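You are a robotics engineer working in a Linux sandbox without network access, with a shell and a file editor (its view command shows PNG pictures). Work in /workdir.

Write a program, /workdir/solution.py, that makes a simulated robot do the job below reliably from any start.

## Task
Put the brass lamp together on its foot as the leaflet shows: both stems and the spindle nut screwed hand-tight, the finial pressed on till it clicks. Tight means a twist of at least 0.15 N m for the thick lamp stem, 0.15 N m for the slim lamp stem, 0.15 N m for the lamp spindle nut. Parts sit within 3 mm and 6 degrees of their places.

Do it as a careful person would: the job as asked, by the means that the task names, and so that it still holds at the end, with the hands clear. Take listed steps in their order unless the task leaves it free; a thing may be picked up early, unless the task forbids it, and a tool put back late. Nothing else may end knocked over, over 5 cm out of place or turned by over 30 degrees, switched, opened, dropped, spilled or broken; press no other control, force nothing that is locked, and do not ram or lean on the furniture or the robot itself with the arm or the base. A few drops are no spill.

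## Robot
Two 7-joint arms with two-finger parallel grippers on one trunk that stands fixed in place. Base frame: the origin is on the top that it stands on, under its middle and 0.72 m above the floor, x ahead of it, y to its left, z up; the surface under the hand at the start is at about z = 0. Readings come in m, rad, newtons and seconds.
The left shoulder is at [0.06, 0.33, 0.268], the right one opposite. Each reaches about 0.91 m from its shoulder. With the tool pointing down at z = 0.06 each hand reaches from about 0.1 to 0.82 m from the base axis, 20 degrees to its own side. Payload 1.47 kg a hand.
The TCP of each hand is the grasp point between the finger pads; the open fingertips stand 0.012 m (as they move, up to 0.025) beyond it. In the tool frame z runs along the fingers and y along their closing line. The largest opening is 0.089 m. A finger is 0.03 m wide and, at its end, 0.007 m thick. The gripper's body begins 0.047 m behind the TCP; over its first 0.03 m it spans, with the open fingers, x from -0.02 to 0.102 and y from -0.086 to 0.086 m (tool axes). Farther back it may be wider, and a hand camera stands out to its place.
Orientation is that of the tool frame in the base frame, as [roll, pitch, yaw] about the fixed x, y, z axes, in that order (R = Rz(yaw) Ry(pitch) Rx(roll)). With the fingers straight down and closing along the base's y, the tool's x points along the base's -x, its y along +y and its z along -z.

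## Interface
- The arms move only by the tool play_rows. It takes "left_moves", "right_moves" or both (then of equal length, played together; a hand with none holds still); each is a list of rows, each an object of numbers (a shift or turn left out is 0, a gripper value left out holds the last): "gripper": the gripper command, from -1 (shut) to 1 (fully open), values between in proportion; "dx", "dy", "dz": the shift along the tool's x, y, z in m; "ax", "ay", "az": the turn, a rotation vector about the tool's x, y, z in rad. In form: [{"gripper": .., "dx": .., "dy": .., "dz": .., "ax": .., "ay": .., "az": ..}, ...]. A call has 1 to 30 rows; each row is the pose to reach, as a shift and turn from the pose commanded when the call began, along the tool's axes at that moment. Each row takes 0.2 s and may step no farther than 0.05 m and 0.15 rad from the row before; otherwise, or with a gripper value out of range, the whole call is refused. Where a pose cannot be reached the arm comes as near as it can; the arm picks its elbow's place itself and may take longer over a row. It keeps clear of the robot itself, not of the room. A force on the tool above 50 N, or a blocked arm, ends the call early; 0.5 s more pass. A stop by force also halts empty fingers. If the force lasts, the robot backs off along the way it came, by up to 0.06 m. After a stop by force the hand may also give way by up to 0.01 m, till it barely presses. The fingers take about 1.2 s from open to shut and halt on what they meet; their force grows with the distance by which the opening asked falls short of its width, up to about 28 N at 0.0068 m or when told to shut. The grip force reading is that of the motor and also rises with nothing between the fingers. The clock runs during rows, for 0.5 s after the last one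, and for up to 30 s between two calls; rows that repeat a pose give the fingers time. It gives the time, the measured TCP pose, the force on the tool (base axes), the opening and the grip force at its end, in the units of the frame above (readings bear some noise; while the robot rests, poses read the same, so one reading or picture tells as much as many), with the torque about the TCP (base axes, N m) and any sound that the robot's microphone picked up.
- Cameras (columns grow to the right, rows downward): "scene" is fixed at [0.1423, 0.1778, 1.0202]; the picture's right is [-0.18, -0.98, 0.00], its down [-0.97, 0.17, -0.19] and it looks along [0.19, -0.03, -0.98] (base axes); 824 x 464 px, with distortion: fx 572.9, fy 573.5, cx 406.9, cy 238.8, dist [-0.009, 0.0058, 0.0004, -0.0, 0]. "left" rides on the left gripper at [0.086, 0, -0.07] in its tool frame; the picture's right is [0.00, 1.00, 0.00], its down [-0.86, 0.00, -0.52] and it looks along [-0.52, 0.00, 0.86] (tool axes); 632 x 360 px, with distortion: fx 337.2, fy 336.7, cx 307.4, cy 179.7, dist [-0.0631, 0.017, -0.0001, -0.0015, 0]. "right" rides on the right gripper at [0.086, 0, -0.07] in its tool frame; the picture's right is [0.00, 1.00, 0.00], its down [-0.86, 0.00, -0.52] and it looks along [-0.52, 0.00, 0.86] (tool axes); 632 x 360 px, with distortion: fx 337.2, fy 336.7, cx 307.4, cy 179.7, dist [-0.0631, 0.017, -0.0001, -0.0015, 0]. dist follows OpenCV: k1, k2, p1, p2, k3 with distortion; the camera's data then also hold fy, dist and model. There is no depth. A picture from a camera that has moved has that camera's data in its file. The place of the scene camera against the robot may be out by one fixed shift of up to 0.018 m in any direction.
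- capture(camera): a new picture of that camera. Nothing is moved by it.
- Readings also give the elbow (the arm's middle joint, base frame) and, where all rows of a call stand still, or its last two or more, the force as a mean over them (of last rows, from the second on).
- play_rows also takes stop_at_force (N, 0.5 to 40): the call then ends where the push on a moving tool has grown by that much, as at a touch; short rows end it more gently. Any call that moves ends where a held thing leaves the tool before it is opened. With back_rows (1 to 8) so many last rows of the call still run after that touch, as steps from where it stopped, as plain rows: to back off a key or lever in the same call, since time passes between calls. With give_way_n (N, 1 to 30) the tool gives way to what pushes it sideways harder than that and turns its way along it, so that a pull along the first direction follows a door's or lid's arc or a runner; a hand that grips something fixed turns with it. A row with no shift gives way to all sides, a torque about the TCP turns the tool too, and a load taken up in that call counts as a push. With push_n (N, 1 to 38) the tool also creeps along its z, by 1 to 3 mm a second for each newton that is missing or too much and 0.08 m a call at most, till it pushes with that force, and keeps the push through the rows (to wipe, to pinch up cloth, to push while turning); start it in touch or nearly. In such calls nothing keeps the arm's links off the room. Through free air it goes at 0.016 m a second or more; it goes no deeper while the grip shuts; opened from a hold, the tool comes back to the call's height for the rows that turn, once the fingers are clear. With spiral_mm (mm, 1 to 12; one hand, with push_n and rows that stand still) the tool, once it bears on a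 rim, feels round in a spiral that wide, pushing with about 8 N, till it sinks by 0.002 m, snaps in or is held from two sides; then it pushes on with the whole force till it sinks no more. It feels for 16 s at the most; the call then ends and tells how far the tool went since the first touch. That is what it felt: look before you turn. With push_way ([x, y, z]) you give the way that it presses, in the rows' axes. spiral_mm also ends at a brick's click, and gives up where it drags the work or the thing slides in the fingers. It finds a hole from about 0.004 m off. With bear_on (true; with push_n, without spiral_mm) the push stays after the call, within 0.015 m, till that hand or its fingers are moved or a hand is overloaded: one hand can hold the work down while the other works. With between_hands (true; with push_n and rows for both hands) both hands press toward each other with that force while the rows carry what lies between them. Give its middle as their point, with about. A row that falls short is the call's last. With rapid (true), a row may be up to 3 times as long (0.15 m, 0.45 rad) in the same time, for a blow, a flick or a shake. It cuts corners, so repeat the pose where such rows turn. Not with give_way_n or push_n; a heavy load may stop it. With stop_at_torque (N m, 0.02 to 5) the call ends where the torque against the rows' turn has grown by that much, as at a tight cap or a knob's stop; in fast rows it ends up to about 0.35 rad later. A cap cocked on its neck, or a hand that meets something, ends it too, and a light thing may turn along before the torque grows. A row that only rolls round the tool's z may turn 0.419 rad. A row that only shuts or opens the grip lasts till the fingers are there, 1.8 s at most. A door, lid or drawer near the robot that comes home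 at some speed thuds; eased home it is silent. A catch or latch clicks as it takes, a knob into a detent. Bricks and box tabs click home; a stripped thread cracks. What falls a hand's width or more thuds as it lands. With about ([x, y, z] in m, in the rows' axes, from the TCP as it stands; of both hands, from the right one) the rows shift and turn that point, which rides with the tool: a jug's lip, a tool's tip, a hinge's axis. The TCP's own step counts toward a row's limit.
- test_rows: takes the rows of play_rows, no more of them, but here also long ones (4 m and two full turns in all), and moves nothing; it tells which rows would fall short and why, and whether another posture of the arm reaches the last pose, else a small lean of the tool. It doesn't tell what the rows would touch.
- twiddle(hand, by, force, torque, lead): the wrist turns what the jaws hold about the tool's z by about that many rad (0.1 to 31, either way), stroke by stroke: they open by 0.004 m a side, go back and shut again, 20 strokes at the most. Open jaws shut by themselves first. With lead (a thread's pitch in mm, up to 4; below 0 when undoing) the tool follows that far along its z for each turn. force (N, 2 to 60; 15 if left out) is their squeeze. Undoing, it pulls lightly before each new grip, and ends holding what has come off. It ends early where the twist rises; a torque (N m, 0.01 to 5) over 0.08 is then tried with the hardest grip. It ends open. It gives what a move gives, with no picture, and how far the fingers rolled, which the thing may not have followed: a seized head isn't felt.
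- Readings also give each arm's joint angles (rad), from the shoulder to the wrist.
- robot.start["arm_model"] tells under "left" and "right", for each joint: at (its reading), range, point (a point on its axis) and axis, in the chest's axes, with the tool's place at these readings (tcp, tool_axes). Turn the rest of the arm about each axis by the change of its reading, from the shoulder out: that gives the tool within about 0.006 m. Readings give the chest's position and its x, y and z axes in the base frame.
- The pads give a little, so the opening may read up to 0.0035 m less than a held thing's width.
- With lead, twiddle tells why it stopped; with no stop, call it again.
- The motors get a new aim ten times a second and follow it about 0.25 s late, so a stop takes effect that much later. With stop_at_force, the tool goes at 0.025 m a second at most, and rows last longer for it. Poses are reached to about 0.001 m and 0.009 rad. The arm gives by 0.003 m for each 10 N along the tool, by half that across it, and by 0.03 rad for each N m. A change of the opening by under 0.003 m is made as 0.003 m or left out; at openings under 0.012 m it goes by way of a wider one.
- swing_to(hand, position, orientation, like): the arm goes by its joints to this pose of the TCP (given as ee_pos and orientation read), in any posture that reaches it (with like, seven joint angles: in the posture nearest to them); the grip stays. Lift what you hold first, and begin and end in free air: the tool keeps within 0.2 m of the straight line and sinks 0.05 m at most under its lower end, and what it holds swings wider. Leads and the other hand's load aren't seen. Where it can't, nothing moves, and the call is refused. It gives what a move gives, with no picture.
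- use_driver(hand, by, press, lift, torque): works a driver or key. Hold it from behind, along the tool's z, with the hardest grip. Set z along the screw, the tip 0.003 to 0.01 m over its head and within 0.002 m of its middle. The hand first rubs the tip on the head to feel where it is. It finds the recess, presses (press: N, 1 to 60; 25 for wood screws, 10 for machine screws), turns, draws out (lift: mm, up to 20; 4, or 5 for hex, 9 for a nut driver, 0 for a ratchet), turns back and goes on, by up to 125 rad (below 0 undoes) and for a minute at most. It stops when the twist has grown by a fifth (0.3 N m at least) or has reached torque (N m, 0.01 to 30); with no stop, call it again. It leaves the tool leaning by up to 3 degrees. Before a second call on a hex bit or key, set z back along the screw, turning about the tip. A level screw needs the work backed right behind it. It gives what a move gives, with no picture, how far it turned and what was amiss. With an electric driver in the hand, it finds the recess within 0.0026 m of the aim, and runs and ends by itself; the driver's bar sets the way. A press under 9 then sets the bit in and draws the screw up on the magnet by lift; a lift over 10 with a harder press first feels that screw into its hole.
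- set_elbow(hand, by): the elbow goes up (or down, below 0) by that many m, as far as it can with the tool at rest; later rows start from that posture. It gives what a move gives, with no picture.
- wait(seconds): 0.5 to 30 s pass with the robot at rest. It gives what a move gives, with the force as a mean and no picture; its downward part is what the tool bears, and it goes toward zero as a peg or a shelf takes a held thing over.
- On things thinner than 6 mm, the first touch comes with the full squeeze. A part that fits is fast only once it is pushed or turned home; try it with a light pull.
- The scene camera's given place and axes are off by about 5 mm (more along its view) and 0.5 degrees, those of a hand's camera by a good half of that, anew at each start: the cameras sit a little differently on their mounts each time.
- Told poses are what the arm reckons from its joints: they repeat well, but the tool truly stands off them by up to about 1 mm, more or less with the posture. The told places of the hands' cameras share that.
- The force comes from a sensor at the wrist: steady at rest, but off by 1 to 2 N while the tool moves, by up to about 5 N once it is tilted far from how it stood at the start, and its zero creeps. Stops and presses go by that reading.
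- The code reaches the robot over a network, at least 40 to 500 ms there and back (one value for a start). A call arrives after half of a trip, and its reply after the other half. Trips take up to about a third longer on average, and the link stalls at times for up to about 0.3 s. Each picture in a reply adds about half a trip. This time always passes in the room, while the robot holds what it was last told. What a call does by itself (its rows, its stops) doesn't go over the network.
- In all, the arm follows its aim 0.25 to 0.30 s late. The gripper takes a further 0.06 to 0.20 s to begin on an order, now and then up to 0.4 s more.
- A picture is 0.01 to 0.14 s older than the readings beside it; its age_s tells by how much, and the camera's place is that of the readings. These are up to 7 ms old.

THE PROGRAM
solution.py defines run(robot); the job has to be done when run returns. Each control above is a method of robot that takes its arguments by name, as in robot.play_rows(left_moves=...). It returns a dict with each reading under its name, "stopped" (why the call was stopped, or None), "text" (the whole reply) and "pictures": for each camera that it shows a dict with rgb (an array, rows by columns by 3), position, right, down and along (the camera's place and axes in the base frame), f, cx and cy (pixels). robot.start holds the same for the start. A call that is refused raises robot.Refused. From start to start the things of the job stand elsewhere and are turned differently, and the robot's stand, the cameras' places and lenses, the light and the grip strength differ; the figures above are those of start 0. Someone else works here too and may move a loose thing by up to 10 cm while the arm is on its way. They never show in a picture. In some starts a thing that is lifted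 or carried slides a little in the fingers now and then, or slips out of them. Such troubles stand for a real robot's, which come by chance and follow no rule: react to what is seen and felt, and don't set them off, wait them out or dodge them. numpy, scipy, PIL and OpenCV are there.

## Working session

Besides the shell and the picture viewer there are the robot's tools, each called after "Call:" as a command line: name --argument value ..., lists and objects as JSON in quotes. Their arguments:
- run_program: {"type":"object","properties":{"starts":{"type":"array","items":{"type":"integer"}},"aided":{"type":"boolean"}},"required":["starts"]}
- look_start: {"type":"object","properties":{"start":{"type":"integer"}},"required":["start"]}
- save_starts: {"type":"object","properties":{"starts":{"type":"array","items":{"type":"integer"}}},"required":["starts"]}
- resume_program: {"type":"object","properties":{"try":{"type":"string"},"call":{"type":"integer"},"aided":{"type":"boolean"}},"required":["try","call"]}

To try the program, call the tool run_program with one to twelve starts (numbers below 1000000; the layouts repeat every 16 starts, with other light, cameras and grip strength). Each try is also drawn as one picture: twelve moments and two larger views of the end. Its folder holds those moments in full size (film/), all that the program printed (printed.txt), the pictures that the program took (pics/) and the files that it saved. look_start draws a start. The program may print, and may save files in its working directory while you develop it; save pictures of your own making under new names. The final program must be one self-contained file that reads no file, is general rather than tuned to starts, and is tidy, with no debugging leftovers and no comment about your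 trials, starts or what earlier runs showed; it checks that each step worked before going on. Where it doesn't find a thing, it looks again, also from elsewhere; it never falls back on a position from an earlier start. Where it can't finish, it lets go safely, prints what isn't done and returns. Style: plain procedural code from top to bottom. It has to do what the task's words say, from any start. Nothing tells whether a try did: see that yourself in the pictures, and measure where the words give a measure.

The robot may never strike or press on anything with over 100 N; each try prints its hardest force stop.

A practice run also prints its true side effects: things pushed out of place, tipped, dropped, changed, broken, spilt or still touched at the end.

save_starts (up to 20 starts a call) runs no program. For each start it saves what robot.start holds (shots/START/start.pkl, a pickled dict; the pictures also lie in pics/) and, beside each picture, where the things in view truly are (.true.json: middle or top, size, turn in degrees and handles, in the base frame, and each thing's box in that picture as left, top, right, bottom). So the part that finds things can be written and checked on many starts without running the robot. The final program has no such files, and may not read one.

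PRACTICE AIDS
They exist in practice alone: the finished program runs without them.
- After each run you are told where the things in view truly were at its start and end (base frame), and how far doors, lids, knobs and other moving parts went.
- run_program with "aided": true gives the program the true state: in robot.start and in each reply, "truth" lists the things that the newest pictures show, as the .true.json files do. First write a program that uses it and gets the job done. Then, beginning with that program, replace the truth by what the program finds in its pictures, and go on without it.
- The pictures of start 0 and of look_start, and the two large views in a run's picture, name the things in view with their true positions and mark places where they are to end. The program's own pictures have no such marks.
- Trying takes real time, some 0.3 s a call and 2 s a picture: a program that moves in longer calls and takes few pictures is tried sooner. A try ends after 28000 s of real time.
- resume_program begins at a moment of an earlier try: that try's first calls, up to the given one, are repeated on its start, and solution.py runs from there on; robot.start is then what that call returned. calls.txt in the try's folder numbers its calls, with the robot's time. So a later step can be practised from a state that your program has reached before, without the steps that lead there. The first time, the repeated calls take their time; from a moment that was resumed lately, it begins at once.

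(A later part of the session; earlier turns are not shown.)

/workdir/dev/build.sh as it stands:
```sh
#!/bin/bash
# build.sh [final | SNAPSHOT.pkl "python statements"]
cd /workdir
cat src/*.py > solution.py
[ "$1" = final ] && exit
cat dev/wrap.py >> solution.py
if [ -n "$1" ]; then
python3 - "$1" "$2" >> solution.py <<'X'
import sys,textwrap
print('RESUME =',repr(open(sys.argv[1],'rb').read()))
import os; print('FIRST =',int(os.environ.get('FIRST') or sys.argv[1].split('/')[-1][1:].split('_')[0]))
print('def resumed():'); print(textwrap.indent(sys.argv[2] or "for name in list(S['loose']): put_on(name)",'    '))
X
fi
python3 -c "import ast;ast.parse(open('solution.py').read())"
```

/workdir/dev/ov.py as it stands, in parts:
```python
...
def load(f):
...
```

Call:
run_program --starts '[161,167,172,173,164,165,168,160,162,163,166,169]'

```text
start 161: the program ran to its end; ended at 1245 s after 461 calls; force stops 0; side effects: none; picture: runs/024_start161/film.png
truly, at the start (base frame, m): lamp drip dish middle [0.427, 0.32, 0.016], turned -90.0 degrees; round lamp bead middle [0.174, 0.341, 0.019], turned -13.0 degrees; flat lamp collar middle [0.307, 0.335, 0.014], turned -90.0 degrees; spouted oil bowl middle [0.474, 0.088, 0.018], turned -113.0 degrees; thick lamp stem middle [0.212, 0.28, 0.025], turned 46.0 degrees; slim lamp stem middle [0.153, 0.111, 0.013], turned 84.0 degrees; lamp spindle nut middle [0.237, 0.041, 0.022], turned -122.0 degrees; pointed lamp finial middle [0.521, 0.187, 0.014], turned -115.0 degrees; mug middle [0.383, 0.525, 0.124], turned -128.0 degrees; mug middle [0.314, 0.532, 0.124], turned -114.0 degrees; tea cup middle [0.473, 0.531, 0.116], turned -97.0 degrees; tea cup middle [0.547, 0.523, 0.116], turned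 -92.0 degrees; serving tray middle [0.45, 0.6, 0.1], turned -90.0 degrees; sugar bowl lid middle [0.55, -0.125, 0.076], turned -90.0 degrees; paper napkin middle [0.325, 0.649, 0.092], its own corners [[0.257, 0.716, 0.117], [0.254, 0.581, 0.114], [0.404, 0.581, 0.088], [0.404, 0.717, 0.088]], 100% lying open; low stool middle [0.472, 0.605, 0.04], turned -97.0 degrees
truly, at the end (base frame, m): lamp drip dish middle [0.297, 0.18, 0.05], turned -133.0 degrees; round lamp bead middle [0.297, 0.179, 0.116], turned -124.0 degrees; flat lamp collar middle [0.298, 0.181, 0.131], turned -118.0 degrees; spouted oil bowl middle [0.295, 0.183, 0.187], turned -131.0 degrees; thick lamp stem middle [0.298, 0.18, 0.097], turned 109.0 degrees; slim lamp stem middle [0.298, 0.18, 0.164], turned 86.0 degrees; lamp spindle nut middle [0.298, 0.18, 0.204], turned 131.0 degrees; pointed lamp finial middle [0.298, 0.18, 0.236], turned -180.0 degrees; milk jug middle [0.48, -0.25, 0.05], turned 60.0 degrees; saucer middle [0.275, -0.32, 0.009], turned -90.0 degrees; saucer middle [0.275, -0.155, 0.009], turned -90.0 degrees; teaspoon middle [0.38, -0.16, 0.007], turned 93.0 degrees; tea bag middle [0.382, -0.375, 0.004], turned 24.0 degrees; teaspoon middle [0.42, -0.16, 0.007], turned 86.0 degrees; sugar bowl lid middle [0.55, -0.125, 0.076], turned -90.0 degrees; tea bag middle [0.46, -0.375, 0.004], turned -70.0 degrees
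The lamp is together.

start 167: the program ran to its end; ended at 1315 s after 564 calls; force stops 0; side effects: none; picture: runs/024_start167/film.png
truly, at the start (base frame, m): lamp drip dish middle [0.374, 0.459, 0.016], turned -153.0 degrees; round lamp bead middle [0.164, 0.422, 0.016], turned 103.0 degrees; flat lamp collar middle [0.259, 0.488, 0.014], turned -151.0 degrees; spouted oil bowl middle [0.481, 0.171, 0.018], turned 115.0 degrees; thick lamp stem middle [0.325, 0.173, 0.025], turned 128.0 degrees; slim lamp stem middle [0.138, 0.151, 0.013], turned -56.0 degrees; lamp spindle nut middle [0.212, 0.148, 0.022], turned 4.0 degrees; pointed lamp finial middle [0.413, 0.352, 0.023], turned -160.0 degrees; mug middle [0.383, 0.675, 0.124], turned -128.0 degrees; sugar bowl lid middle [0.55, 0.025, 0.076], turned -90.0 degrees; mug middle [0.314, 0.682, 0.124], turned -114.0 degrees; teaspoon middle [0.38, -0.01, 0.007], turned 93.0 degrees; teaspoon middle [0.42, -0.01, 0.007], turned 86.0 degrees; tea cup middle [0.473, 0.681, 0.116], turned -97.0 degrees; milk jug middle [0.48, -0.1, 0.05], turned 60.0 degrees; saucer middle [0.275, -0.005, 0.009], turned -90.0 degrees
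truly, at the end (base frame, m): lamp drip dish middle [0.298, 0.32, 0.05], turned -119.0 degrees; flat lamp collar middle [0.299, 0.318, 0.131], turned 130.0 degrees; spouted oil bowl middle [0.303, 0.317, 0.187], turned 82.0 degrees; thick lamp stem middle [0.299, 0.319, 0.097], turned 86.0 degrees; lamp spindle nut middle [0.299, 0.319, 0.204], turned 178.0 degrees; pointed lamp finial middle [0.299, 0.319, 0.236], turned -140.0 degrees; sponge middle [0.26, -0.305, 0.016]; tea bag middle [0.382, -0.225, 0.004], turned 24.0 degrees; saucer middle [0.275, -0.17, 0.009], turned -90.0 degrees; tea bag middle [0.415, -0.295, 0.004], turned -23.0 degrees; milk jug middle [0.48, -0.1, 0.05], turned 60.0 degrees; lamp foot middle [0.299, 0.319, 0.034], turned -93.0 degrees; saucer middle [0.275, -0.005, 0.009], turned -90.0 degrees; blue polishing board middle [0.341, 0.318, 0.005], turned -90.0 degrees; teapot lid middle [0.651, -0.113, 0.11], turned 70.0 degrees; teaspoon middle [0.38, -0.01, 0.007], turned 93.0 degrees
The lamp is together.

start 172: the program ran to its end; ended at 1126 s after 442 calls; force stops 0; side effects: none; picture: runs/024_start172/film.png
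truly, at the start (base frame, m): lamp drip dish middle [0.401, 0.37, 0.016], turned -20.0 degrees; round lamp bead middle [0.206, 0.279, 0.019], turned -164.0 degrees; flat lamp collar middle [0.288, 0.388, 0.014], turned -90.0 degrees; spouted oil bowl middle [0.464, 0.089, 0.018], turned 149.0 degrees; thick lamp stem middle [0.211, 0.395, 0.025], turned -21.0 degrees; slim lamp stem middle [0.128, 0.214, 0.013], turned 73.0 degrees; lamp spindle nut middle [0.18, 0.052, 0.022], turned -52.0 degrees; pointed lamp finial middle [0.526, 0.218, 0.014], turned -123.0 degrees; mug middle [0.383, 0.575, 0.124], turned -128.0 degrees; tea cup middle [0.473, 0.581, 0.116], turned -97.0 degrees; mug middle [0.314, 0.582, 0.124], turned -114.0 degrees; sugar bowl lid middle [0.55, -0.075, 0.076], turned -90.0 degrees; tea cup middle [0.547, 0.573, 0.116], turned -92.0 degrees; serving tray middle [0.45, 0.65, 0.1], turned -90.0 degrees; sugar bowl middle [0.55, -0.075, 0.033], turned -90.0 degrees; lamp leaflet middle [0.665, 0.225, 0.133], turned -90.0 degrees
truly, at the end (base frame, m): lamp drip dish middle [0.299, 0.225, 0.05], turned -40.0 degrees; flat lamp collar middle [0.299, 0.225, 0.131], turned -104.0 degrees; spouted oil bowl middle [0.295, 0.228, 0.187], turned -129.0 degrees; thick lamp stem middle [0.299, 0.226, 0.097], turned 165.0 degrees; lamp spindle nut middle [0.299, 0.226, 0.204], turned 115.0 degrees; pointed lamp finial middle [0.299, 0.226, 0.236], turned -165.0 degrees; milk jug middle [0.48, -0.2, 0.05], turned 60.0 degrees; saucer middle [0.275, -0.27, 0.009], turned -90.0 degrees; tea bag middle [0.382, -0.325, 0.004], turned 24.0 degrees; sponge middle [0.26, -0.405, 0.016]; saucer middle [0.275, -0.105, 0.009], turned -90.0 degrees; tea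 bag middle [0.46, -0.325, 0.004], turned -70.0 degrees; teaspoon middle [0.38, -0.11, 0.007], turned 93.0 degrees; tea bag middle [0.415, -0.395, 0.004], turned -23.0 degrees; teaspoon middle [0.42, -0.11, 0.007], turned 86.0 degrees; sugar bowl lid middle [0.55, -0.075, 0.076], turned -90.0 degrees
The lamp is together.

start 173: the program ran to its end; ended at 1371 s after 474 calls; force stops 0; side effects: none; picture: runs/024_start173/film.png
truly, at the start (base frame, m): lamp drip dish middle [0.5, 0.317, 0.016], turned 89.0 degrees; round lamp bead middle [0.194, 0.33, 0.019], turned -118.0 degrees; flat lamp collar middle [0.297, 0.286, 0.014], turned 52.0 degrees; spouted oil bowl middle [0.443, 0.094, 0.018], turned -166.0 degrees; thick lamp stem middle [0.348, -0.029, 0.025], turned -35.0 degrees; slim lamp stem middle [0.127, 0.157, 0.013], turned 12.0 degrees; lamp spindle nut middle [0.197, 0.007, 0.022], turned 145.0 degrees; pointed lamp finial middle [0.506, 0.228, 0.023], turned 128.0 degrees; mug middle [0.383, 0.525, 0.124], turned -128.0 degrees; sugar bowl lid middle [0.55, -0.125, 0.076], turned -90.0 degrees; tea cup middle [0.473, 0.531, 0.116], turned -97.0 degrees; mug middle [0.314, 0.532, 0.124], turned -114.0 degrees; tea cup middle [0.547, 0.523, 0.116], turned -92.0 degrees; sugar bowl middle [0.55, -0.125, 0.033], turned -90.0 degrees; mesh napkin holder middle [0.67, -0.1, 0.049], turned -90.0 degrees; serving tray middle [0.45, 0.6, 0.1], turned -90.0 degrees
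truly, at the end (base frame, m): lamp drip dish middle [0.3, 0.176, 0.05], turned 55.0 degrees; spouted oil bowl middle [0.303, 0.178, 0.187], turned 135.0 degrees; thick lamp stem middle [0.3, 0.176, 0.097], turned 157.0 degrees; lamp spindle nut middle [0.3, 0.176, 0.204], turned 130.0 degrees; pointed lamp finial middle [0.3, 0.176, 0.236], turned 136.0 degrees; milk jug middle [0.48, -0.25, 0.05], turned 60.0 degrees; saucer middle [0.275, -0.32, 0.009], turned -90.0 degrees; saucer middle [0.275, -0.155, 0.009], turned -90.0 degrees; teaspoon middle [0.38, -0.16, 0.007], turned 93.0 degrees; tea bag middle [0.382, -0.375, 0.004], turned 24.0 degrees; teaspoon middle [0.42, -0.16, 0.007], turned 86.0 degrees; sugar bowl lid middle [0.55, -0.125, 0.076], turned -90.0 degrees; tea bag middle [0.46, -0.375, 0.004], turned -70.0 degrees; sponge middle [0.26, -0.455, 0.016]; tea bag middle [0.415, -0.445, 0.004], turned -23.0 degrees; teapot lid middle [0.651, -0.263, 0.11], turned 70.0 degrees
The lamp is together.

start 164: the program ran to its end; ended at 1209 s after 456 calls; force stops 0; side effects: none; picture: runs/024_start164/film.png
truly, at the start (base frame, m): lamp drip dish middle [0.427, 0.37, 0.016], turned -90.0 degrees; round lamp bead middle [0.21, 0.399, 0.019], turned 66.0 degrees; flat lamp collar middle [0.328, 0.37, 0.014], turned 101.0 degrees; spouted oil bowl middle [0.458, 0.046, 0.018], turned 102.0 degrees; thick lamp stem middle [0.288, 0.127, 0.025], turned -28.0 degrees; slim lamp stem middle [0.181, 0.263, 0.022], turned 63.0 degrees; lamp spindle nut middle [0.156, 0.04, 0.012], turned 170.0 degrees; pointed lamp finial middle [0.538, 0.274, 0.01], turned -12.0 degrees; mug middle [0.383, 0.575, 0.124], turned -128.0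 degrees; mug middle [0.314, 0.582, 0.124], turned -114.0 degrees; tea cup middle [0.473, 0.581, 0.116], turned -97.0 degrees; tea cup middle [0.547, 0.573, 0.116], turned -92.0 degrees; serving tray middle [0.45, 0.65, 0.1], turned -90.0 degrees; paper napkin middle [0.326, 0.699, 0.092], its own corners [[0.257, 0.766, 0.117], [0.254, 0.631, 0.114], [0.404, 0.631, 0.088], [0.404, 0.767, 0.088]], 100% lying open; sugar bowl lid middle [0.55, -0.075, 0.076], turned -90.0 degrees; low stool middle [0.472, 0.655, 0.04], turned -97.0 degrees
truly, at the end (base frame, m): lamp drip dish middle [0.299, 0.224, 0.05], turned -49.0 degrees; flat lamp collar middle [0.3, 0.225, 0.131], turned 74.0 degrees; spouted oil bowl middle [0.303, 0.223, 0.187], turned 69.0 degrees; thick lamp stem middle [0.3, 0.224, 0.097], turned 150.0 degrees; lamp spindle nut middle [0.3, 0.224, 0.204], turned 165.0 degrees; pointed lamp finial middle [0.3, 0.224, 0.236], turned 160.0 degrees; milk jug middle [0.48, -0.2, 0.05], turned 60.0 degrees; saucer middle [0.275, -0.27, 0.009], turned -90.0 degrees; tea bag middle [0.382, -0.325, 0.004], turned 24.0 degrees; sponge middle [0.26, -0.405, 0.016]; saucer middle [0.275, -0.105, 0.009], turned -90.0 degrees; tea bag middle [0.46, -0.325, 0.004], turned -70.0 degrees; teaspoon middle [0.38, -0.11, 0.007], turned 93.0 degrees; tea bag middle [0.415, -0.395, 0.004], turned -23.0 degrees; teaspoon middle [0.42, -0.11, 0.007], turned 86.0 degrees; sugar bowl lid middle [0.55, -0.075, 0.076], turned -90.0 degrees
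The lamp is together.

start 165: the program ran to its end; ended at 1025 s after 394 calls; force stops 0; side effects: none; picture: runs/024_start165/film.png
truly, at the start (base frame, m): lamp drip dish middle [0.45, 0.362, 0.016], turned 47.0 degrees; round lamp bead middle [0.19, 0.406, 0.019], turned 112.0 degrees; flat lamp collar middle [0.328, 0.357, 0.014], turned 144.0 degrees; spouted oil bowl middle [0.501, 0.128, 0.018], turned -7.0 degrees; thick lamp stem middle [0.444, 0.008, 0.022], turned -6.0 degrees; slim lamp stem middle [0.137, 0.237, 0.013], turned -138.0 degrees; lamp spindle nut middle [0.173, 0.18, 0.021], turned 60.0 degrees; pointed lamp finial middle [0.416, 0.257, 0.022], turned -144.0 degrees; mug middle [0.314, 0.582, 0.124], turned -114.0 degrees; mug middle [0.383, 0.575, 0.124], turned -128.0 degrees; sugar bowl lid middle [0.55, -0.075, 0.076], turned -90.0 degrees; tea cup middle [0.472, 0.581, 0.116], turned -97.0 degrees; teaspoon middle [0.38, -0.11, 0.007], turned 93.0 degrees; teaspoon middle [0.42, -0.11, 0.007], turned 86.0 degrees; lamp foot middle [0.302, 0.225, 0.034], turned -90.0 degrees; blue polishing board middle [0.342, 0.225, 0.005], turned -90.0 degrees
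truly, at the end (base frame, m): lamp drip dish middle [0.301, 0.227, 0.05], turned 136.0 degrees; spouted oil bowl middle [0.304, 0.224, 0.187], turned 59.0 degrees; thick lamp stem middle [0.301, 0.227, 0.097], turned 142.0 degrees; lamp spindle nut middle [0.301, 0.227, 0.204], turned 142.0 degrees; pointed lamp finial middle [0.301, 0.227, 0.236], turned 179.0 degrees; milk jug middle [0.48, -0.2, 0.05], turned 60.0 degrees; saucer middle [0.275, -0.27, 0.009], turned -90.0 degrees; tea bag middle [0.382, -0.325, 0.004], turned 24.0 degrees; sponge middle [0.26, -0.405, 0.016]; saucer middle [0.275, -0.105, 0.009], turned -90.0 degrees; tea bag middle [0.46, -0.325, 0.004], turned -70.0 degrees; teaspoon middle [0.38, -0.11, 0.007], turned 93.0 degrees; tea bag middle [0.415, -0.395, 0.004], turned -23.0 degrees; teaspoon middle [0.42, -0.11, 0.007], turned 86.0 degrees; sugar bowl lid middle [0.55, -0.075, 0.076], turned -90.0 degrees; lamp foot middle [0.301, 0.227, 0.034], turned -91.0 degrees
The lamp is together.

start 168: the program ran to its end; ended at 1381 s after 552 calls; force stops 0; side effects: none; picture: runs/024_start168/film.png
truly, at the start (base frame, m): lamp drip dish middle [0.482, 0.35, 0.016], turned -123.0 degrees; round lamp bead middle [0.175, 0.363, 0.019], turned -167.0 degrees; flat lamp collar middle [0.289, 0.374, 0.014], turned 158.0 degrees; spouted oil bowl middle [0.481, 0.141, 0.018], turned 51.0 degrees; thick lamp stem middle [0.348, 0.127, 0.025], turned 25.0 degrees; slim lamp stem middle [0.247, 0.127, 0.022], turned 67.0 degrees; lamp spindle nut middle [0.154, 0.186, 0.014], turned 176.0 degrees; pointed lamp finial middle [0.555, 0.268, 0.01], turned -51.0 degrees; sugar bowl lid middle [0.55, -0.075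, 0.076], turned -90.0 degrees; mug middle [0.383, 0.575, 0.124], turned -128.0 degrees; sugar bowl middle [0.55, -0.075, 0.033], turned -90.0 degrees; mug middle [0.314, 0.582, 0.124], turned -114.0 degrees; teaspoon middle [0.42, -0.11, 0.007], turned 86.0 degrees; tea cup middle [0.472, 0.581, 0.116], turned -97.0 degrees; teaspoon middle [0.38, -0.11, 0.007], turned 93.0 degrees; mesh napkin holder middle [0.67, -0.05, 0.049], turned -90.0 degrees
truly, at the end (base frame, m): lamp drip dish middle [0.303, 0.229, 0.05], turned 123.0 degrees; flat lamp collar middle [0.303, 0.228, 0.131], turned 156.0 degrees; spouted oil bowl middle [0.305, 0.224, 0.187], turned 26.0 degrees; thick lamp stem middle [0.302, 0.228, 0.097], turned 63.0 degrees; lamp spindle nut middle [0.302, 0.228, 0.204], turned 173.0 degrees; pointed lamp finial middle [0.302, 0.228, 0.236], turned -53.0 degrees; milk jug middle [0.48, -0.2, 0.05], turned 60.0 degrees; saucer middle [0.275, -0.27, 0.009], turned -90.0 degrees; tea bag middle [0.382, -0.325, 0.004], turned 24.0 degrees; sponge middle [0.26, -0.405, 0.016]; saucer middle [0.275, -0.105, 0.009], turned -90.0 degrees; tea bag middle [0.46, -0.325, 0.004], turned -70.0 degrees; teaspoon middle [0.38, -0.11, 0.007], turned 93.0 degrees; tea bag middle [0.415, -0.395, 0.004], turned -23.0 degrees; teaspoon middle [0.42, -0.11, 0.007], turned 86.0 degrees; sugar bowl lid middle [0.55, -0.075, 0.076], turned -90.0 degrees
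The lamp is together.

start 160: the program ran to its end; ended at 1078 s after 430 calls; force stops 0; side effects: none; picture: runs/024_start160/film.png
truly, at the start (base frame, m): lamp drip dish middle [0.405, 0.303, 0.016], turned -167.0 degrees; round lamp bead middle [0.209, 0.319, 0.019], turned -56.0 degrees; flat lamp collar middle [0.307, 0.335, 0.014], turned -90.0 degrees; spouted oil bowl middle [0.449, 0.091, 0.018], turned 143.0 degrees; thick lamp stem middle [0.305, 0.008, 0.025], turned 76.0 degrees; slim lamp stem middle [0.171, 0.146, 0.019], turned 81.0 degrees; lamp spindle nut middle [0.15, 0.228, 0.012], turned 136.0 degrees; pointed lamp finial middle [0.546, 0.328, 0.01], turned 56.0 degrees; mug middle [0.383, 0.525, 0.124], turned -128.0 degrees; mug middle [0.314, 0.532, 0.124], turned -114.0 degrees; tea cup middle [0.473, 0.531, 0.116], turned -97.0 degrees; tea cup middle [0.547, 0.523, 0.116], turned -92.0 degrees; serving tray middle [0.45, 0.6, 0.1], turned -90.0 degrees; paper napkin middle [0.325, 0.649, 0.092], its own corners [[0.257, 0.716, 0.117], [0.254, 0.581, 0.114], [0.404, 0.581, 0.088], [0.404, 0.717, 0.088]], 100% lying open; low stool middle [0.472, 0.605, 0.04], turned -97.0 degrees; paper napkin middle [0.325, 0.649, 0.088], its own corners [[0.256, 0.717, 0.112], [0.254, 0.581, 0.109], [0.404, 0.582, 0.085], [0.404, 0.718, 0.085]], 97% lying open
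truly, at the end (base frame, m): lamp drip dish middle [0.303, 0.179, 0.05], turned -168.0 degrees; spouted oil bowl middle [0.305, 0.181, 0.187], turned 162.0 degrees; lamp spindle nut middle [0.304, 0.178, 0.204], turned -76.0 degrees; pointed lamp finial middle [0.304, 0.178, 0.236], turned 73.0 degrees; milk jug middle [0.48, -0.25, 0.05], turned 60.0 degrees; saucer middle [0.275, -0.32, 0.009], turned -90.0 degrees; saucer middle [0.275, -0.155, 0.009], turned -90.0 degrees; teaspoon middle [0.38, -0.16, 0.007], turned 93.0 degrees; tea bag middle [0.382, -0.375, 0.004], turned 24.0 degrees; teaspoon middle [0.42, -0.16, 0.007], turned 86.0 degrees; sugar bowl lid middle [0.55, -0.125, 0.076], turned -90.0 degrees; tea bag middle [0.46, -0.375, 0.004], turned -70.0 degrees; sponge middle [0.26, -0.455, 0.016]; tea bag middle [0.415, -0.445, 0.004], turned -23.0 degrees; teapot lid middle [0.651, -0.263, 0.11], turned 70.0 degrees; sugar bowl middle [0.55, -0.125, 0.033], turned -90.0 degrees
The lamp is together.

start 162: the program ran to its end; ended at 1044 s after 389 calls; force stops 0; side effects: none; picture: runs/024_start162/film.png
truly, at the start (base frame, m): lamp drip dish middle [0.46, 0.306, 0.016], turned 10.0 degrees; round lamp bead middle [0.249, 0.275, 0.019], turned -109.0 degrees; flat lamp collar middle [0.346, 0.324, 0.014], turned -35.0 degrees; spouted oil bowl middle [0.437, 0.092, 0.018], turned -127.0 degrees; thick lamp stem middle [0.283, -0.009, 0.025], turned 140.0 degrees; slim lamp stem middle [0.171, -0.008, 0.019], turned 176.0 degrees; lamp spindle nut middle [0.127, 0.158, 0.013], turned -84.0 degrees; pointed lamp finial middle [0.392, 0.186, 0.022], turned -149.0 degrees; mug middle [0.383, 0.525, 0.124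], turned -128.0 degrees; mug middle [0.314, 0.532, 0.124], turned -114.0 degrees; tea cup middle [0.473, 0.531, 0.116], turned -97.0 degrees; sugar bowl lid middle [0.55, -0.125, 0.076], turned -90.0 degrees; lamp leaflet middle [0.665, 0.175, 0.133], turned -90.0 degrees; serving tray middle [0.45, 0.6, 0.1], turned -90.0 degrees; tea cup middle [0.547, 0.523, 0.116], turned -92.0 degrees; paper napkin middle [0.325, 0.649, 0.092], its own corners [[0.257, 0.716, 0.117], [0.254, 0.581, 0.114], [0.404, 0.581, 0.088], [0.404, 0.717, 0.088]], 100% lying open
truly, at the end (base frame, m): lamp drip dish middle [0.298, 0.176, 0.05], turned -14.0 degrees; flat lamp collar middle [0.298, 0.176, 0.131], turned -57.0 degrees; spouted oil bowl middle [0.293, 0.179, 0.187], turned -132.0 degrees; thick lamp stem middle [0.297, 0.176, 0.097], turned 85.0 degrees; lamp spindle nut middle [0.297, 0.176, 0.204], turned 131.0 degrees; pointed lamp finial middle [0.297, 0.176, 0.236], turned 180.0 degrees; milk jug middle [0.48, -0.25, 0.05], turned 60.0 degrees; saucer middle [0.275, -0.32, 0.009], turned -90.0 degrees; saucer middle [0.275, -0.155, 0.009], turned -90.0 degrees; teaspoon middle [0.38, -0.16, 0.007], turned 93.0 degrees; tea bag middle [0.382, -0.375, 0.004], turned 24.0 degrees; teaspoon middle [0.42, -0.16, 0.007], turned 86.0 degrees; sugar bowl lid middle [0.55, -0.125, 0.076], turned -90.0 degrees; tea bag middle [0.46, -0.375, 0.004], turned -70.0 degrees; sponge middle [0.26, -0.455, 0.016]; tea bag middle [0.415, -0.445, 0.004], turned -23.0 degrees
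The lamp is together.

start 163: the program ran to its end; ended at 1119 s after 382 calls; force stops 0; side effects: none; picture: runs/024_start163/film.png
truly, at the start (base frame, m): lamp drip dish middle [0.484, 0.377, 0.016], turned 10.0 degrees; round lamp bead middle [0.189, 0.32, 0.019], turned 28.0 degrees; flat lamp collar middle [0.294, 0.358, 0.014], turned -153.0 degrees; spouted oil bowl middle [0.469, 0.051, 0.018], turned 10.0 degrees; thick lamp stem middle [0.342, 0.068, 0.025], turned -143.0 degrees; slim lamp stem middle [0.208, 0.091, 0.022], turned 135.0 degrees; lamp spindle nut middle [0.172, 0.235, 0.022], turned -105.0 degrees; pointed lamp finial middle [0.452, 0.278, 0.023], turned -15.0 degrees; mug middle [0.383, 0.575, 0.124], turned -128.0 degrees; mug middle [0.314, 0.582, 0.124], turned -114.0 degrees; tea cup middle [0.473, 0.581, 0.116], turned -97.0 degrees; serving tray middle [0.45, 0.65, 0.1], turned -90.0 degrees; tea cup middle [0.547, 0.573, 0.116], turned -92.0 degrees; paper napkin middle [0.326, 0.699, 0.092], its own corners [[0.257, 0.766, 0.117], [0.254, 0.631, 0.114], [0.404, 0.631, 0.088], [0.404, 0.767, 0.088]], 100% lying open; paper napkin middle [0.326, 0.699, 0.089], its own corners [[0.256, 0.766, 0.113], [0.254, 0.631, 0.111], [0.404, 0.631, 0.086], [0.404, 0.767, 0.086]], 100% lying open; sugar bowl lid middle [0.55, -0.075, 0.076], turned -90.0 degrees
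truly, at the end (base frame, m): lamp drip dish middle [0.303, 0.23, 0.05], turned 103.0 degrees; spouted oil bowl middle [0.3, 0.227, 0.187], turned -45.0 degrees; thick lamp stem middle [0.302, 0.229, 0.097], turned 175.0 degrees; lamp spindle nut middle [0.302, 0.229, 0.204], turned 42.0 degrees; pointed lamp finial middle [0.302, 0.229, 0.236], turned -176.0 degrees; milk jug middle [0.48, -0.2, 0.05], turned 60.0 degrees; saucer middle [0.275, -0.27, 0.009], turned -90.0 degrees; tea bag middle [0.382, -0.325, 0.004], turned 24.0 degrees; sponge middle [0.26, -0.405, 0.016]; saucer middle [0.275, -0.105, 0.009], turned -90.0 degrees; tea bag middle [0.46, -0.325, 0.004], turned -70.0 degrees; teaspoon middle [0.38, -0.11, 0.007], turned 93.0 degrees; tea bag middle [0.415, -0.395, 0.004], turned -23.0 degrees; teaspoon middle [0.42, -0.11, 0.007], turned 86.0 degrees; sugar bowl lid middle [0.55, -0.075, 0.076], turned -90.0 degrees; lamp foot middle [0.302, 0.229, 0.034], turned -88.0 degrees
The lamp is together.

start 166: the program ran to its end; ended at 1132 s after 463 calls; force stops 0; side effects: none; picture: runs/024_start166/film.png
truly, at the start (base frame, m): lamp drip dish middle [0.463, 0.38, 0.016], turned -170.0 degrees; round lamp bead middle [0.204, 0.405, 0.019], turned -123.0 degrees; flat lamp collar middle [0.292, 0.412, 0.014], turned 0.0 degrees; spouted oil bowl middle [0.481, 0.129, 0.018], turned 30.0 degrees; thick lamp stem middle [0.29, 0.022, 0.025], turned -147.0 degrees; slim lamp stem middle [0.214, 0.049, 0.022], turned -143.0 degrees; lamp spindle nut middle [0.138, 0.162, 0.013], turned -153.0 degrees; pointed lamp finial middle [0.367, 0.38, 0.023], turned 35.0 degrees; mug middle [0.383, 0.575, 0.124], turned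 -128.0 degrees; tea cup middle [0.472, 0.581, 0.116], turned -97.0 degrees; mug middle [0.314, 0.582, 0.124], turned -114.0 degrees; tea cup middle [0.547, 0.574, 0.116], turned -92.0 degrees; serving tray middle [0.45, 0.65, 0.1], turned -90.0 degrees; low stool middle [0.472, 0.655, 0.04], turned -97.0 degrees; peanut packet middle [0.55, 0.71, 0.128], turned -91.0 degrees; mixture packet middle [0.483, 0.72, 0.108], turned 178.0 degrees
truly, at the end (base frame, m): lamp drip dish middle [0.302, 0.228, 0.05], turned 91.0 degrees; spouted oil bowl middle [0.304, 0.223, 0.187], turned 23.0 degrees; lamp spindle nut middle [0.302, 0.227, 0.204], turned 155.0 degrees; pointed lamp finial middle [0.302, 0.227, 0.236], turned 159.0 degrees; milk jug middle [0.48, -0.2, 0.05], turned 60.0 degrees; saucer middle [0.275, -0.27, 0.009], turned -90.0 degrees; tea bag middle [0.382, -0.325, 0.004], turned 24.0 degrees; sponge middle [0.26, -0.405, 0.016]; saucer middle [0.275, -0.105, 0.009], turned -90.0 degrees; tea bag middle [0.46, -0.325, 0.004], turned -70.0 degrees; teaspoon middle [0.38, -0.11, 0.007], turned 93.0 degrees; tea bag middle [0.415, -0.395, 0.004], turned -23.0 degrees; teaspoon middle [0.42, -0.11, 0.007], turned 86.0 degrees; sugar bowl lid middle [0.55, -0.075, 0.076], turned -90.0 degrees; lamp foot middle [0.302, 0.227, 0.034], turned -91.0 degrees; teapot lid middle [0.651, -0.213, 0.11], turned 70.0 degrees
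The lamp is together.

start 169: the program ran to its end; ended at 1359 s after 559 calls; force stops 0; side effects: none; picture: runs/024_start169/film.png
truly, at the start (base frame, m): lamp drip dish middle [0.427, 0.37, 0.016], turned -90.0 degrees; round lamp bead middle [0.232, 0.368, 0.019], turned 2.0 degrees; flat lamp collar middle [0.423, 0.218, 0.014], turned 81.0 degrees; spouted oil bowl middle [0.485, 0.047, 0.018], turned -140.0 degrees; thick lamp stem middle [0.289, 0.102, 0.025], turned 33.0 degrees; slim lamp stem middle [0.136, 0.208, 0.013], turned -92.0 degrees; lamp spindle nut middle [0.173, 0.147, 0.022], turned -155.0 degrees; pointed lamp finial middle [0.48, 0.273, 0.023], turned -11.0 degrees; mug middle [0.383, 0.575, 0.124], turned -128.0 degrees; mug middle [0.314, 0.582, 0.124], turned -114.0 degrees; tea cup middle [0.473, 0.581, 0.116], turned -97.0 degrees; tea cup middle [0.547, 0.573, 0.116], turned -92.0 degrees; sugar bowl lid middle [0.55, -0.075, 0.076], turned -90.0 degrees; serving tray middle [0.45, 0.65, 0.1], turned -90.0 degrees; sugar bowl middle [0.55, -0.075, 0.033], turned -90.0 degrees; paper napkin middle [0.326, 0.699, 0.092], its own corners [[0.257, 0.766, 0.117], [0.254, 0.631, 0.114], [0.404, 0.631, 0.088], [0.404, 0.767, 0.088]], 100% lying open
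truly, at the end (base frame, m): lamp drip dish middle [0.296, 0.222, 0.05], turned -115.0 degrees; spouted oil bowl middle [0.3, 0.225, 0.187], turned 143.0 degrees; thick lamp stem middle [0.298, 0.222, 0.097], turned 135.0 degrees; lamp spindle nut middle [0.298, 0.222, 0.204], turned 115.0 degrees; pointed lamp finial middle [0.298, 0.222, 0.236], turned 110.0 degrees; milk jug middle [0.48, -0.2, 0.05], turned 60.0 degrees; saucer middle [0.275, -0.27, 0.009], turned -90.0 degrees; tea bag middle [0.382, -0.325, 0.004], turned 24.0 degrees; sponge middle [0.26, -0.405, 0.016]; saucer middle [0.275, -0.105, 0.009], turned -90.0 degrees; tea bag middle [0.46, -0.325, 0.004], turned -70.0 degrees; teaspoon middle [0.38, -0.11, 0.007], turned 93.0 degrees; tea bag middle [0.415, -0.395, 0.004], turned -23.0 degrees; teaspoon middle [0.42, -0.11, 0.007], turned 86.0 degrees; sugar bowl lid middle [0.55, -0.075, 0.076], turned -90.0 degrees; teapot lid middle [0.651, -0.213, 0.11], turned 70.0 degrees
The lamp is together.
```

```bash
cd /workdir; md5sum solution.py runs/024_*/solution.py | awk '{print $1}' | sort | uniq -c; ls runs/024_start161 runs/024_start161/film; for d in runs/024_*; do echo $d $(cat $d/printed.txt) $(wc -l < $d/calls.txt) twiddles $(grep -c twiddle $d/calls.txt) pics $(grep -c capture $d/calls.txt); done
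```

```text
     13 2916c82293018c3875aa630037cb1f28
runs/024_start161:
calls.txt
film
film.png
pics
printed.txt
solution.py

runs/024_start161/film:
00_0s.png
01_40s.png
02_73s.png
03_109s.png
04_139s.png
05_194s.png
06_339s.png
07_477s.png
08_589s.png
09_873s.png
10_1081s.png
11_1245s.png
runs/024_start160 The lamp is together. 429 twiddles 7 pics 49
runs/024_start161 The lamp is together. 461 twiddles 7 pics 54
runs/024_start162 The lamp is together. 389 twiddles 7 pics 45
runs/024_start163 The lamp is together. 382 twiddles 7 pics 45
runs/024_start164 The lamp is together. 456 twiddles 7 pics 56
runs/024_start165 The lamp is together. 394 twiddles 7 pics 45
runs/024_start166 The lamp is together. 462 twiddles 7 pics 60
runs/024_start167 The lamp is together. 564 twiddles 8 pics 80
runs/024_start168 The lamp is together. 552 twiddles 7 pics 79
runs/024_start169 The lamp is together. 559 twiddles 7 pics 76
runs/024_start172 The lamp is together. 442 twiddles 7 pics 54
runs/024_start173 The lamp is together. 474 twiddles 7 pics 63
```

View /workdir/runs/024_start167/film.png

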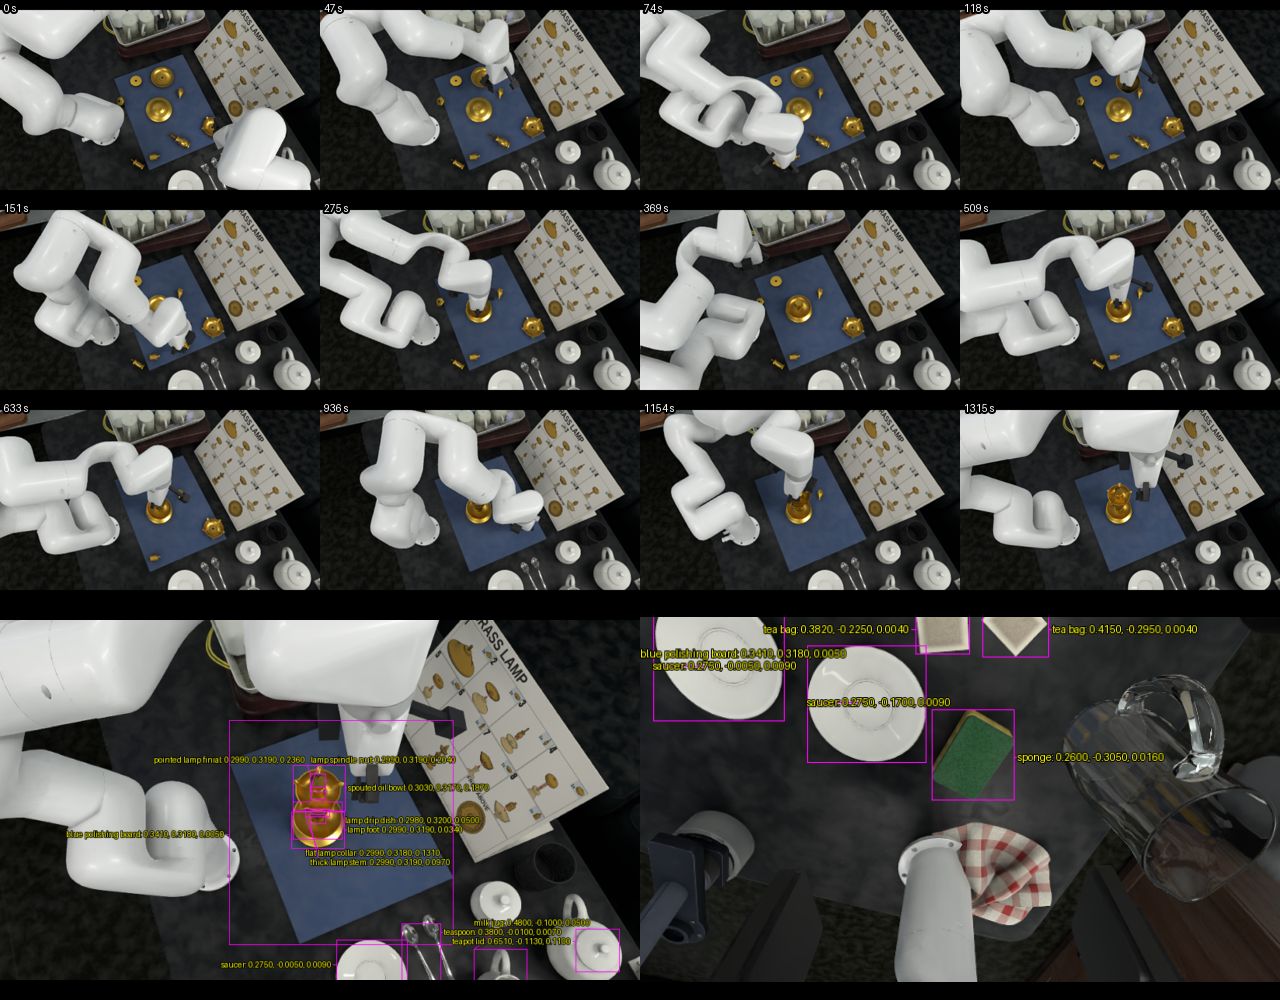

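```bash
cd /workdir; python3 - <<'E'
import glob
from PIL import Image, ImageDraw
runs=sorted(glob.glob('runs/024_*'))
M=Image.new('RGB',(6*260,2*360))
for k,d in enumerate(runs):
    f=sorted(glob.glob(d+'/pics/*.png'))[-1]
    im=Image.open(f).convert('RGB').crop((177,0,437,360)); ImageDraw.Draw(im).text((4,4),d[-3:]+' '+f.split('/')[-1],fill=(255,255,0))
    M.paste(im,((k%6)*260,(k//6)*360))
M.save('pics/final_024.png')
E
ls runs/024_start167/pics | tail -4
```

```text
580_left.json
580_left.png
614_left.json
614_left.png
```

View /workdir/pics/final_024.png

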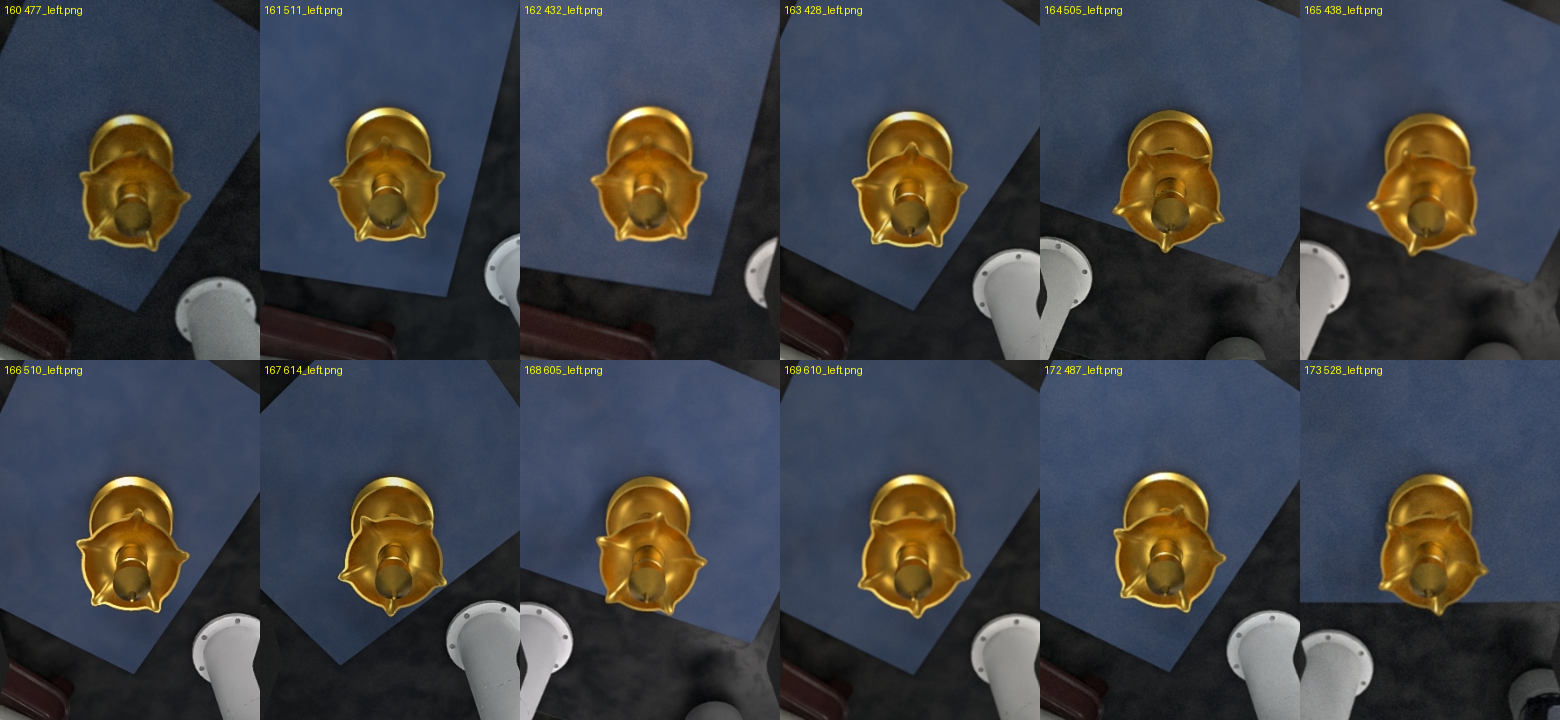

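```bash
cd /workdir; python3 - <<'E'
import glob,json,numpy as np
for d in sorted(glob.glob('runs/024_*')):
    calls=[l.split() for l in open(d+'/calls.txt')]
    caps=[(int(c[0]),float(c[1])) for c in calls if c[-1]=='capture']
    tw=[round(float(c[1])) for c in calls if c[-1]=='twiddle']
    js=sorted(f for f in glob.glob(d+'/pics/*.json') if '/000_' not in f)
    z=[json.load(open(f))['position'][2] for f in js]
    groups=[];last=-9
    for k,h in enumerate(z):
        if h>0.37 and k<len(z)-1:
            if k-last>1: groups.append([js[k].split('/')[-1][:3],round(caps[k][1]) if len(caps)==len(js) else None,0])
            groups[-1][2]+=1; last=k
    print(d[-3:],'overviews (pic, t, n):',[tuple(g) for g in groups if g[2]>=3],'twiddles at',tw)
E
```

```text
160 overviews (pic, t, n): [('005', 8, 4)] twiddles at [313, 361, 594, 645, 841, 901, 940]
161 overviews (pic, t, n): [('005', 8, 4), ('171', 371, 4)] twiddles at [292, 339, 695, 744, 956, 1024, 1081]
162 overviews (pic, t, n): [('005', 8, 4)] twiddles at [281, 330, 586, 651, 843, 911, 938]
163 overviews (pic, t, n): [('005', 8, 4)] twiddles at [328, 389, 656, 705, 878, 949, 987]
164 overviews (pic, t, n): [('005', 8, 4), ('405', 1040, 4)] twiddles at [314, 366, 587, 638, 898, 963, 1004]
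165 overviews (pic, t, n): [('005', 8, 4)] twiddles at [260, 311, 551, 604, 818, 886, 912]
166 overviews (pic, t, n): [('005', 8, 4), ('089', 120, 4)] twiddles at [331, 393, 632, 681, 886, 946, 1005]
167 overviews (pic, t, n): [('005', 8, 4), ('162', 333, 4), ('196', 378, 4), ('231', 428, 4), ('441', 870, 4)] twiddles at [275, 314, 703, 752, 798, 1083, 1154, 1190]
168 overviews (pic, t, n): [('005', 9, 4), ('106', 168, 4), ('148', 228, 4), ('175', 267, 4), ('472', 1147, 4), ('499', 1198, 4)] twiddles at [475, 517, 776, 814, 1007, 1078, 1106]
169 overviews (pic, t, n): [('005', 8, 4), ('176', 378, 4), ('263', 512, 4), ('500', 1182, 4)] twiddles at [309, 347, 733, 784, 1035, 1103, 1143]
172 overviews (pic, t, n): [('005', 8, 4), ('079', 116, 4)] twiddles at [323, 384, 639, 689, 862, 922, 972]
173 overviews (pic, t, n): [('005', 11, 4), ('086', 146, 4), ('367', 912, 4)] twiddles at [418, 473, 795, 867, 1119, 1182, 1234]
```

```bash
cd /workdir; python3 - <<'E'
import glob,json,numpy as np,re
from PIL import Image, ImageDraw
ev=[]
for d in sorted(glob.glob('runs/024_*')):
    calls=[l.split() for l in open(d+'/calls.txt')]
    idx=[i for i,c in enumerate(calls) if c[-1]=='capture']
    js=sorted(f for f in glob.glob(d+'/pics/*.json') if '/000_' not in f)
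    z=[json.load(open(f))['position'][2] for f in js]
    k=4
    while k<len(z)-3:
        if min(z[k:k+3])>0.37:
            seq=''.join({'play_rows':'p','swing_to':'S','wait':'w','capture':'C','twiddle':'T'}[c[-1]] for c in calls[idx[k-2]:idx[k]+1])
            print(d[-3:],'call',calls[idx[k-1]][0],'t',calls[idx[k]][1],seq); ev.append((d[-3:],calls[idx[k-1]][0],js[k-1].replace('.json','.png'))); k+=4
        else: k+=1
M=Image.new('RGB',(5*316,4*180))
for k,(n,c,f) in enumerate(ev[:20]):
    im=Image.open(f).convert('RGB').resize((316,180)); ImageDraw.Draw(im).text((4,4),f'{n} call {c}',fill=(255,255,0)); M.paste(im,((k%5)*316,(k//5)*180))
M.save('pics/events_024.png')
E
```

```text
161 call 128 t 371.4 CppppppppppppTTppppppSSwCppppppppSpwC
164 call 350 t 1040.3 CpppppppppppTTTppppppppppppppppSwCppppSpwC
166 call 61 t 119.9 CpSSwCpppppppSpwC
167 call 130 t 332.6 CppppppppTTpppppSSwCSpwC
167 call 162 t 378.1 CpSwCSpwC
167 call 194 t 427.9 CppppppwCSSpwC
167 call 385 t 869.9 CppppppppSSwCppppppppSpwC
168 call 72 t 167.5 CSpppppSSwCppppppppSpwC
168 call 109 t 227.7 CpSwCppppppppSpwC
168 call 134 t 266.6 CpSwCppppppSSpwC
168 call 412 t 1147.1 CppppppppTTTpppppppppppppppSSwCpppppSpwC
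168 call 437 t 1198.4 CSSwCpSppppSpwC
169 call 135 t 377.5 CpppppppppTTppppppSSwCpppppppSpwC
169 call 216 t 512.4 CppppppppSwCppppppppSpwC
169 call 438 t 1182.3 CpppppppppTTTpppppppppppppppSwCppppppppSpwC
172 call 60 t 115.6 CpSwCSpwC
173 call 61 t 146.4 CpSwCSpwC
173 call 308 t 911.5 CpppppppppTTppppppppppppppSSwCppppppppSwC
```

View /workdir/pics/events_024.png

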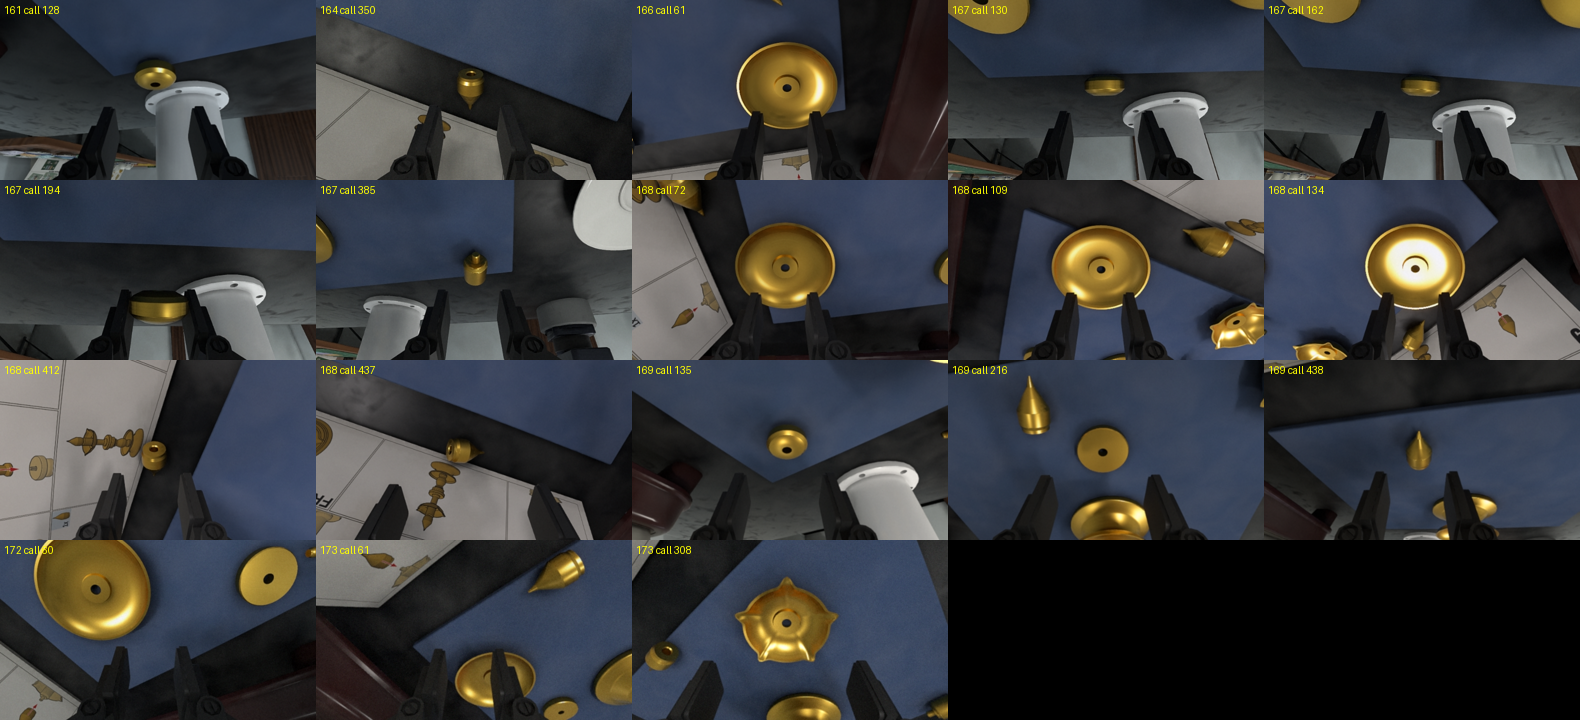

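```bash
cd /workdir; cp solution.py dev/final_024.py; dev/build.sh
```

```text
(no output)
```

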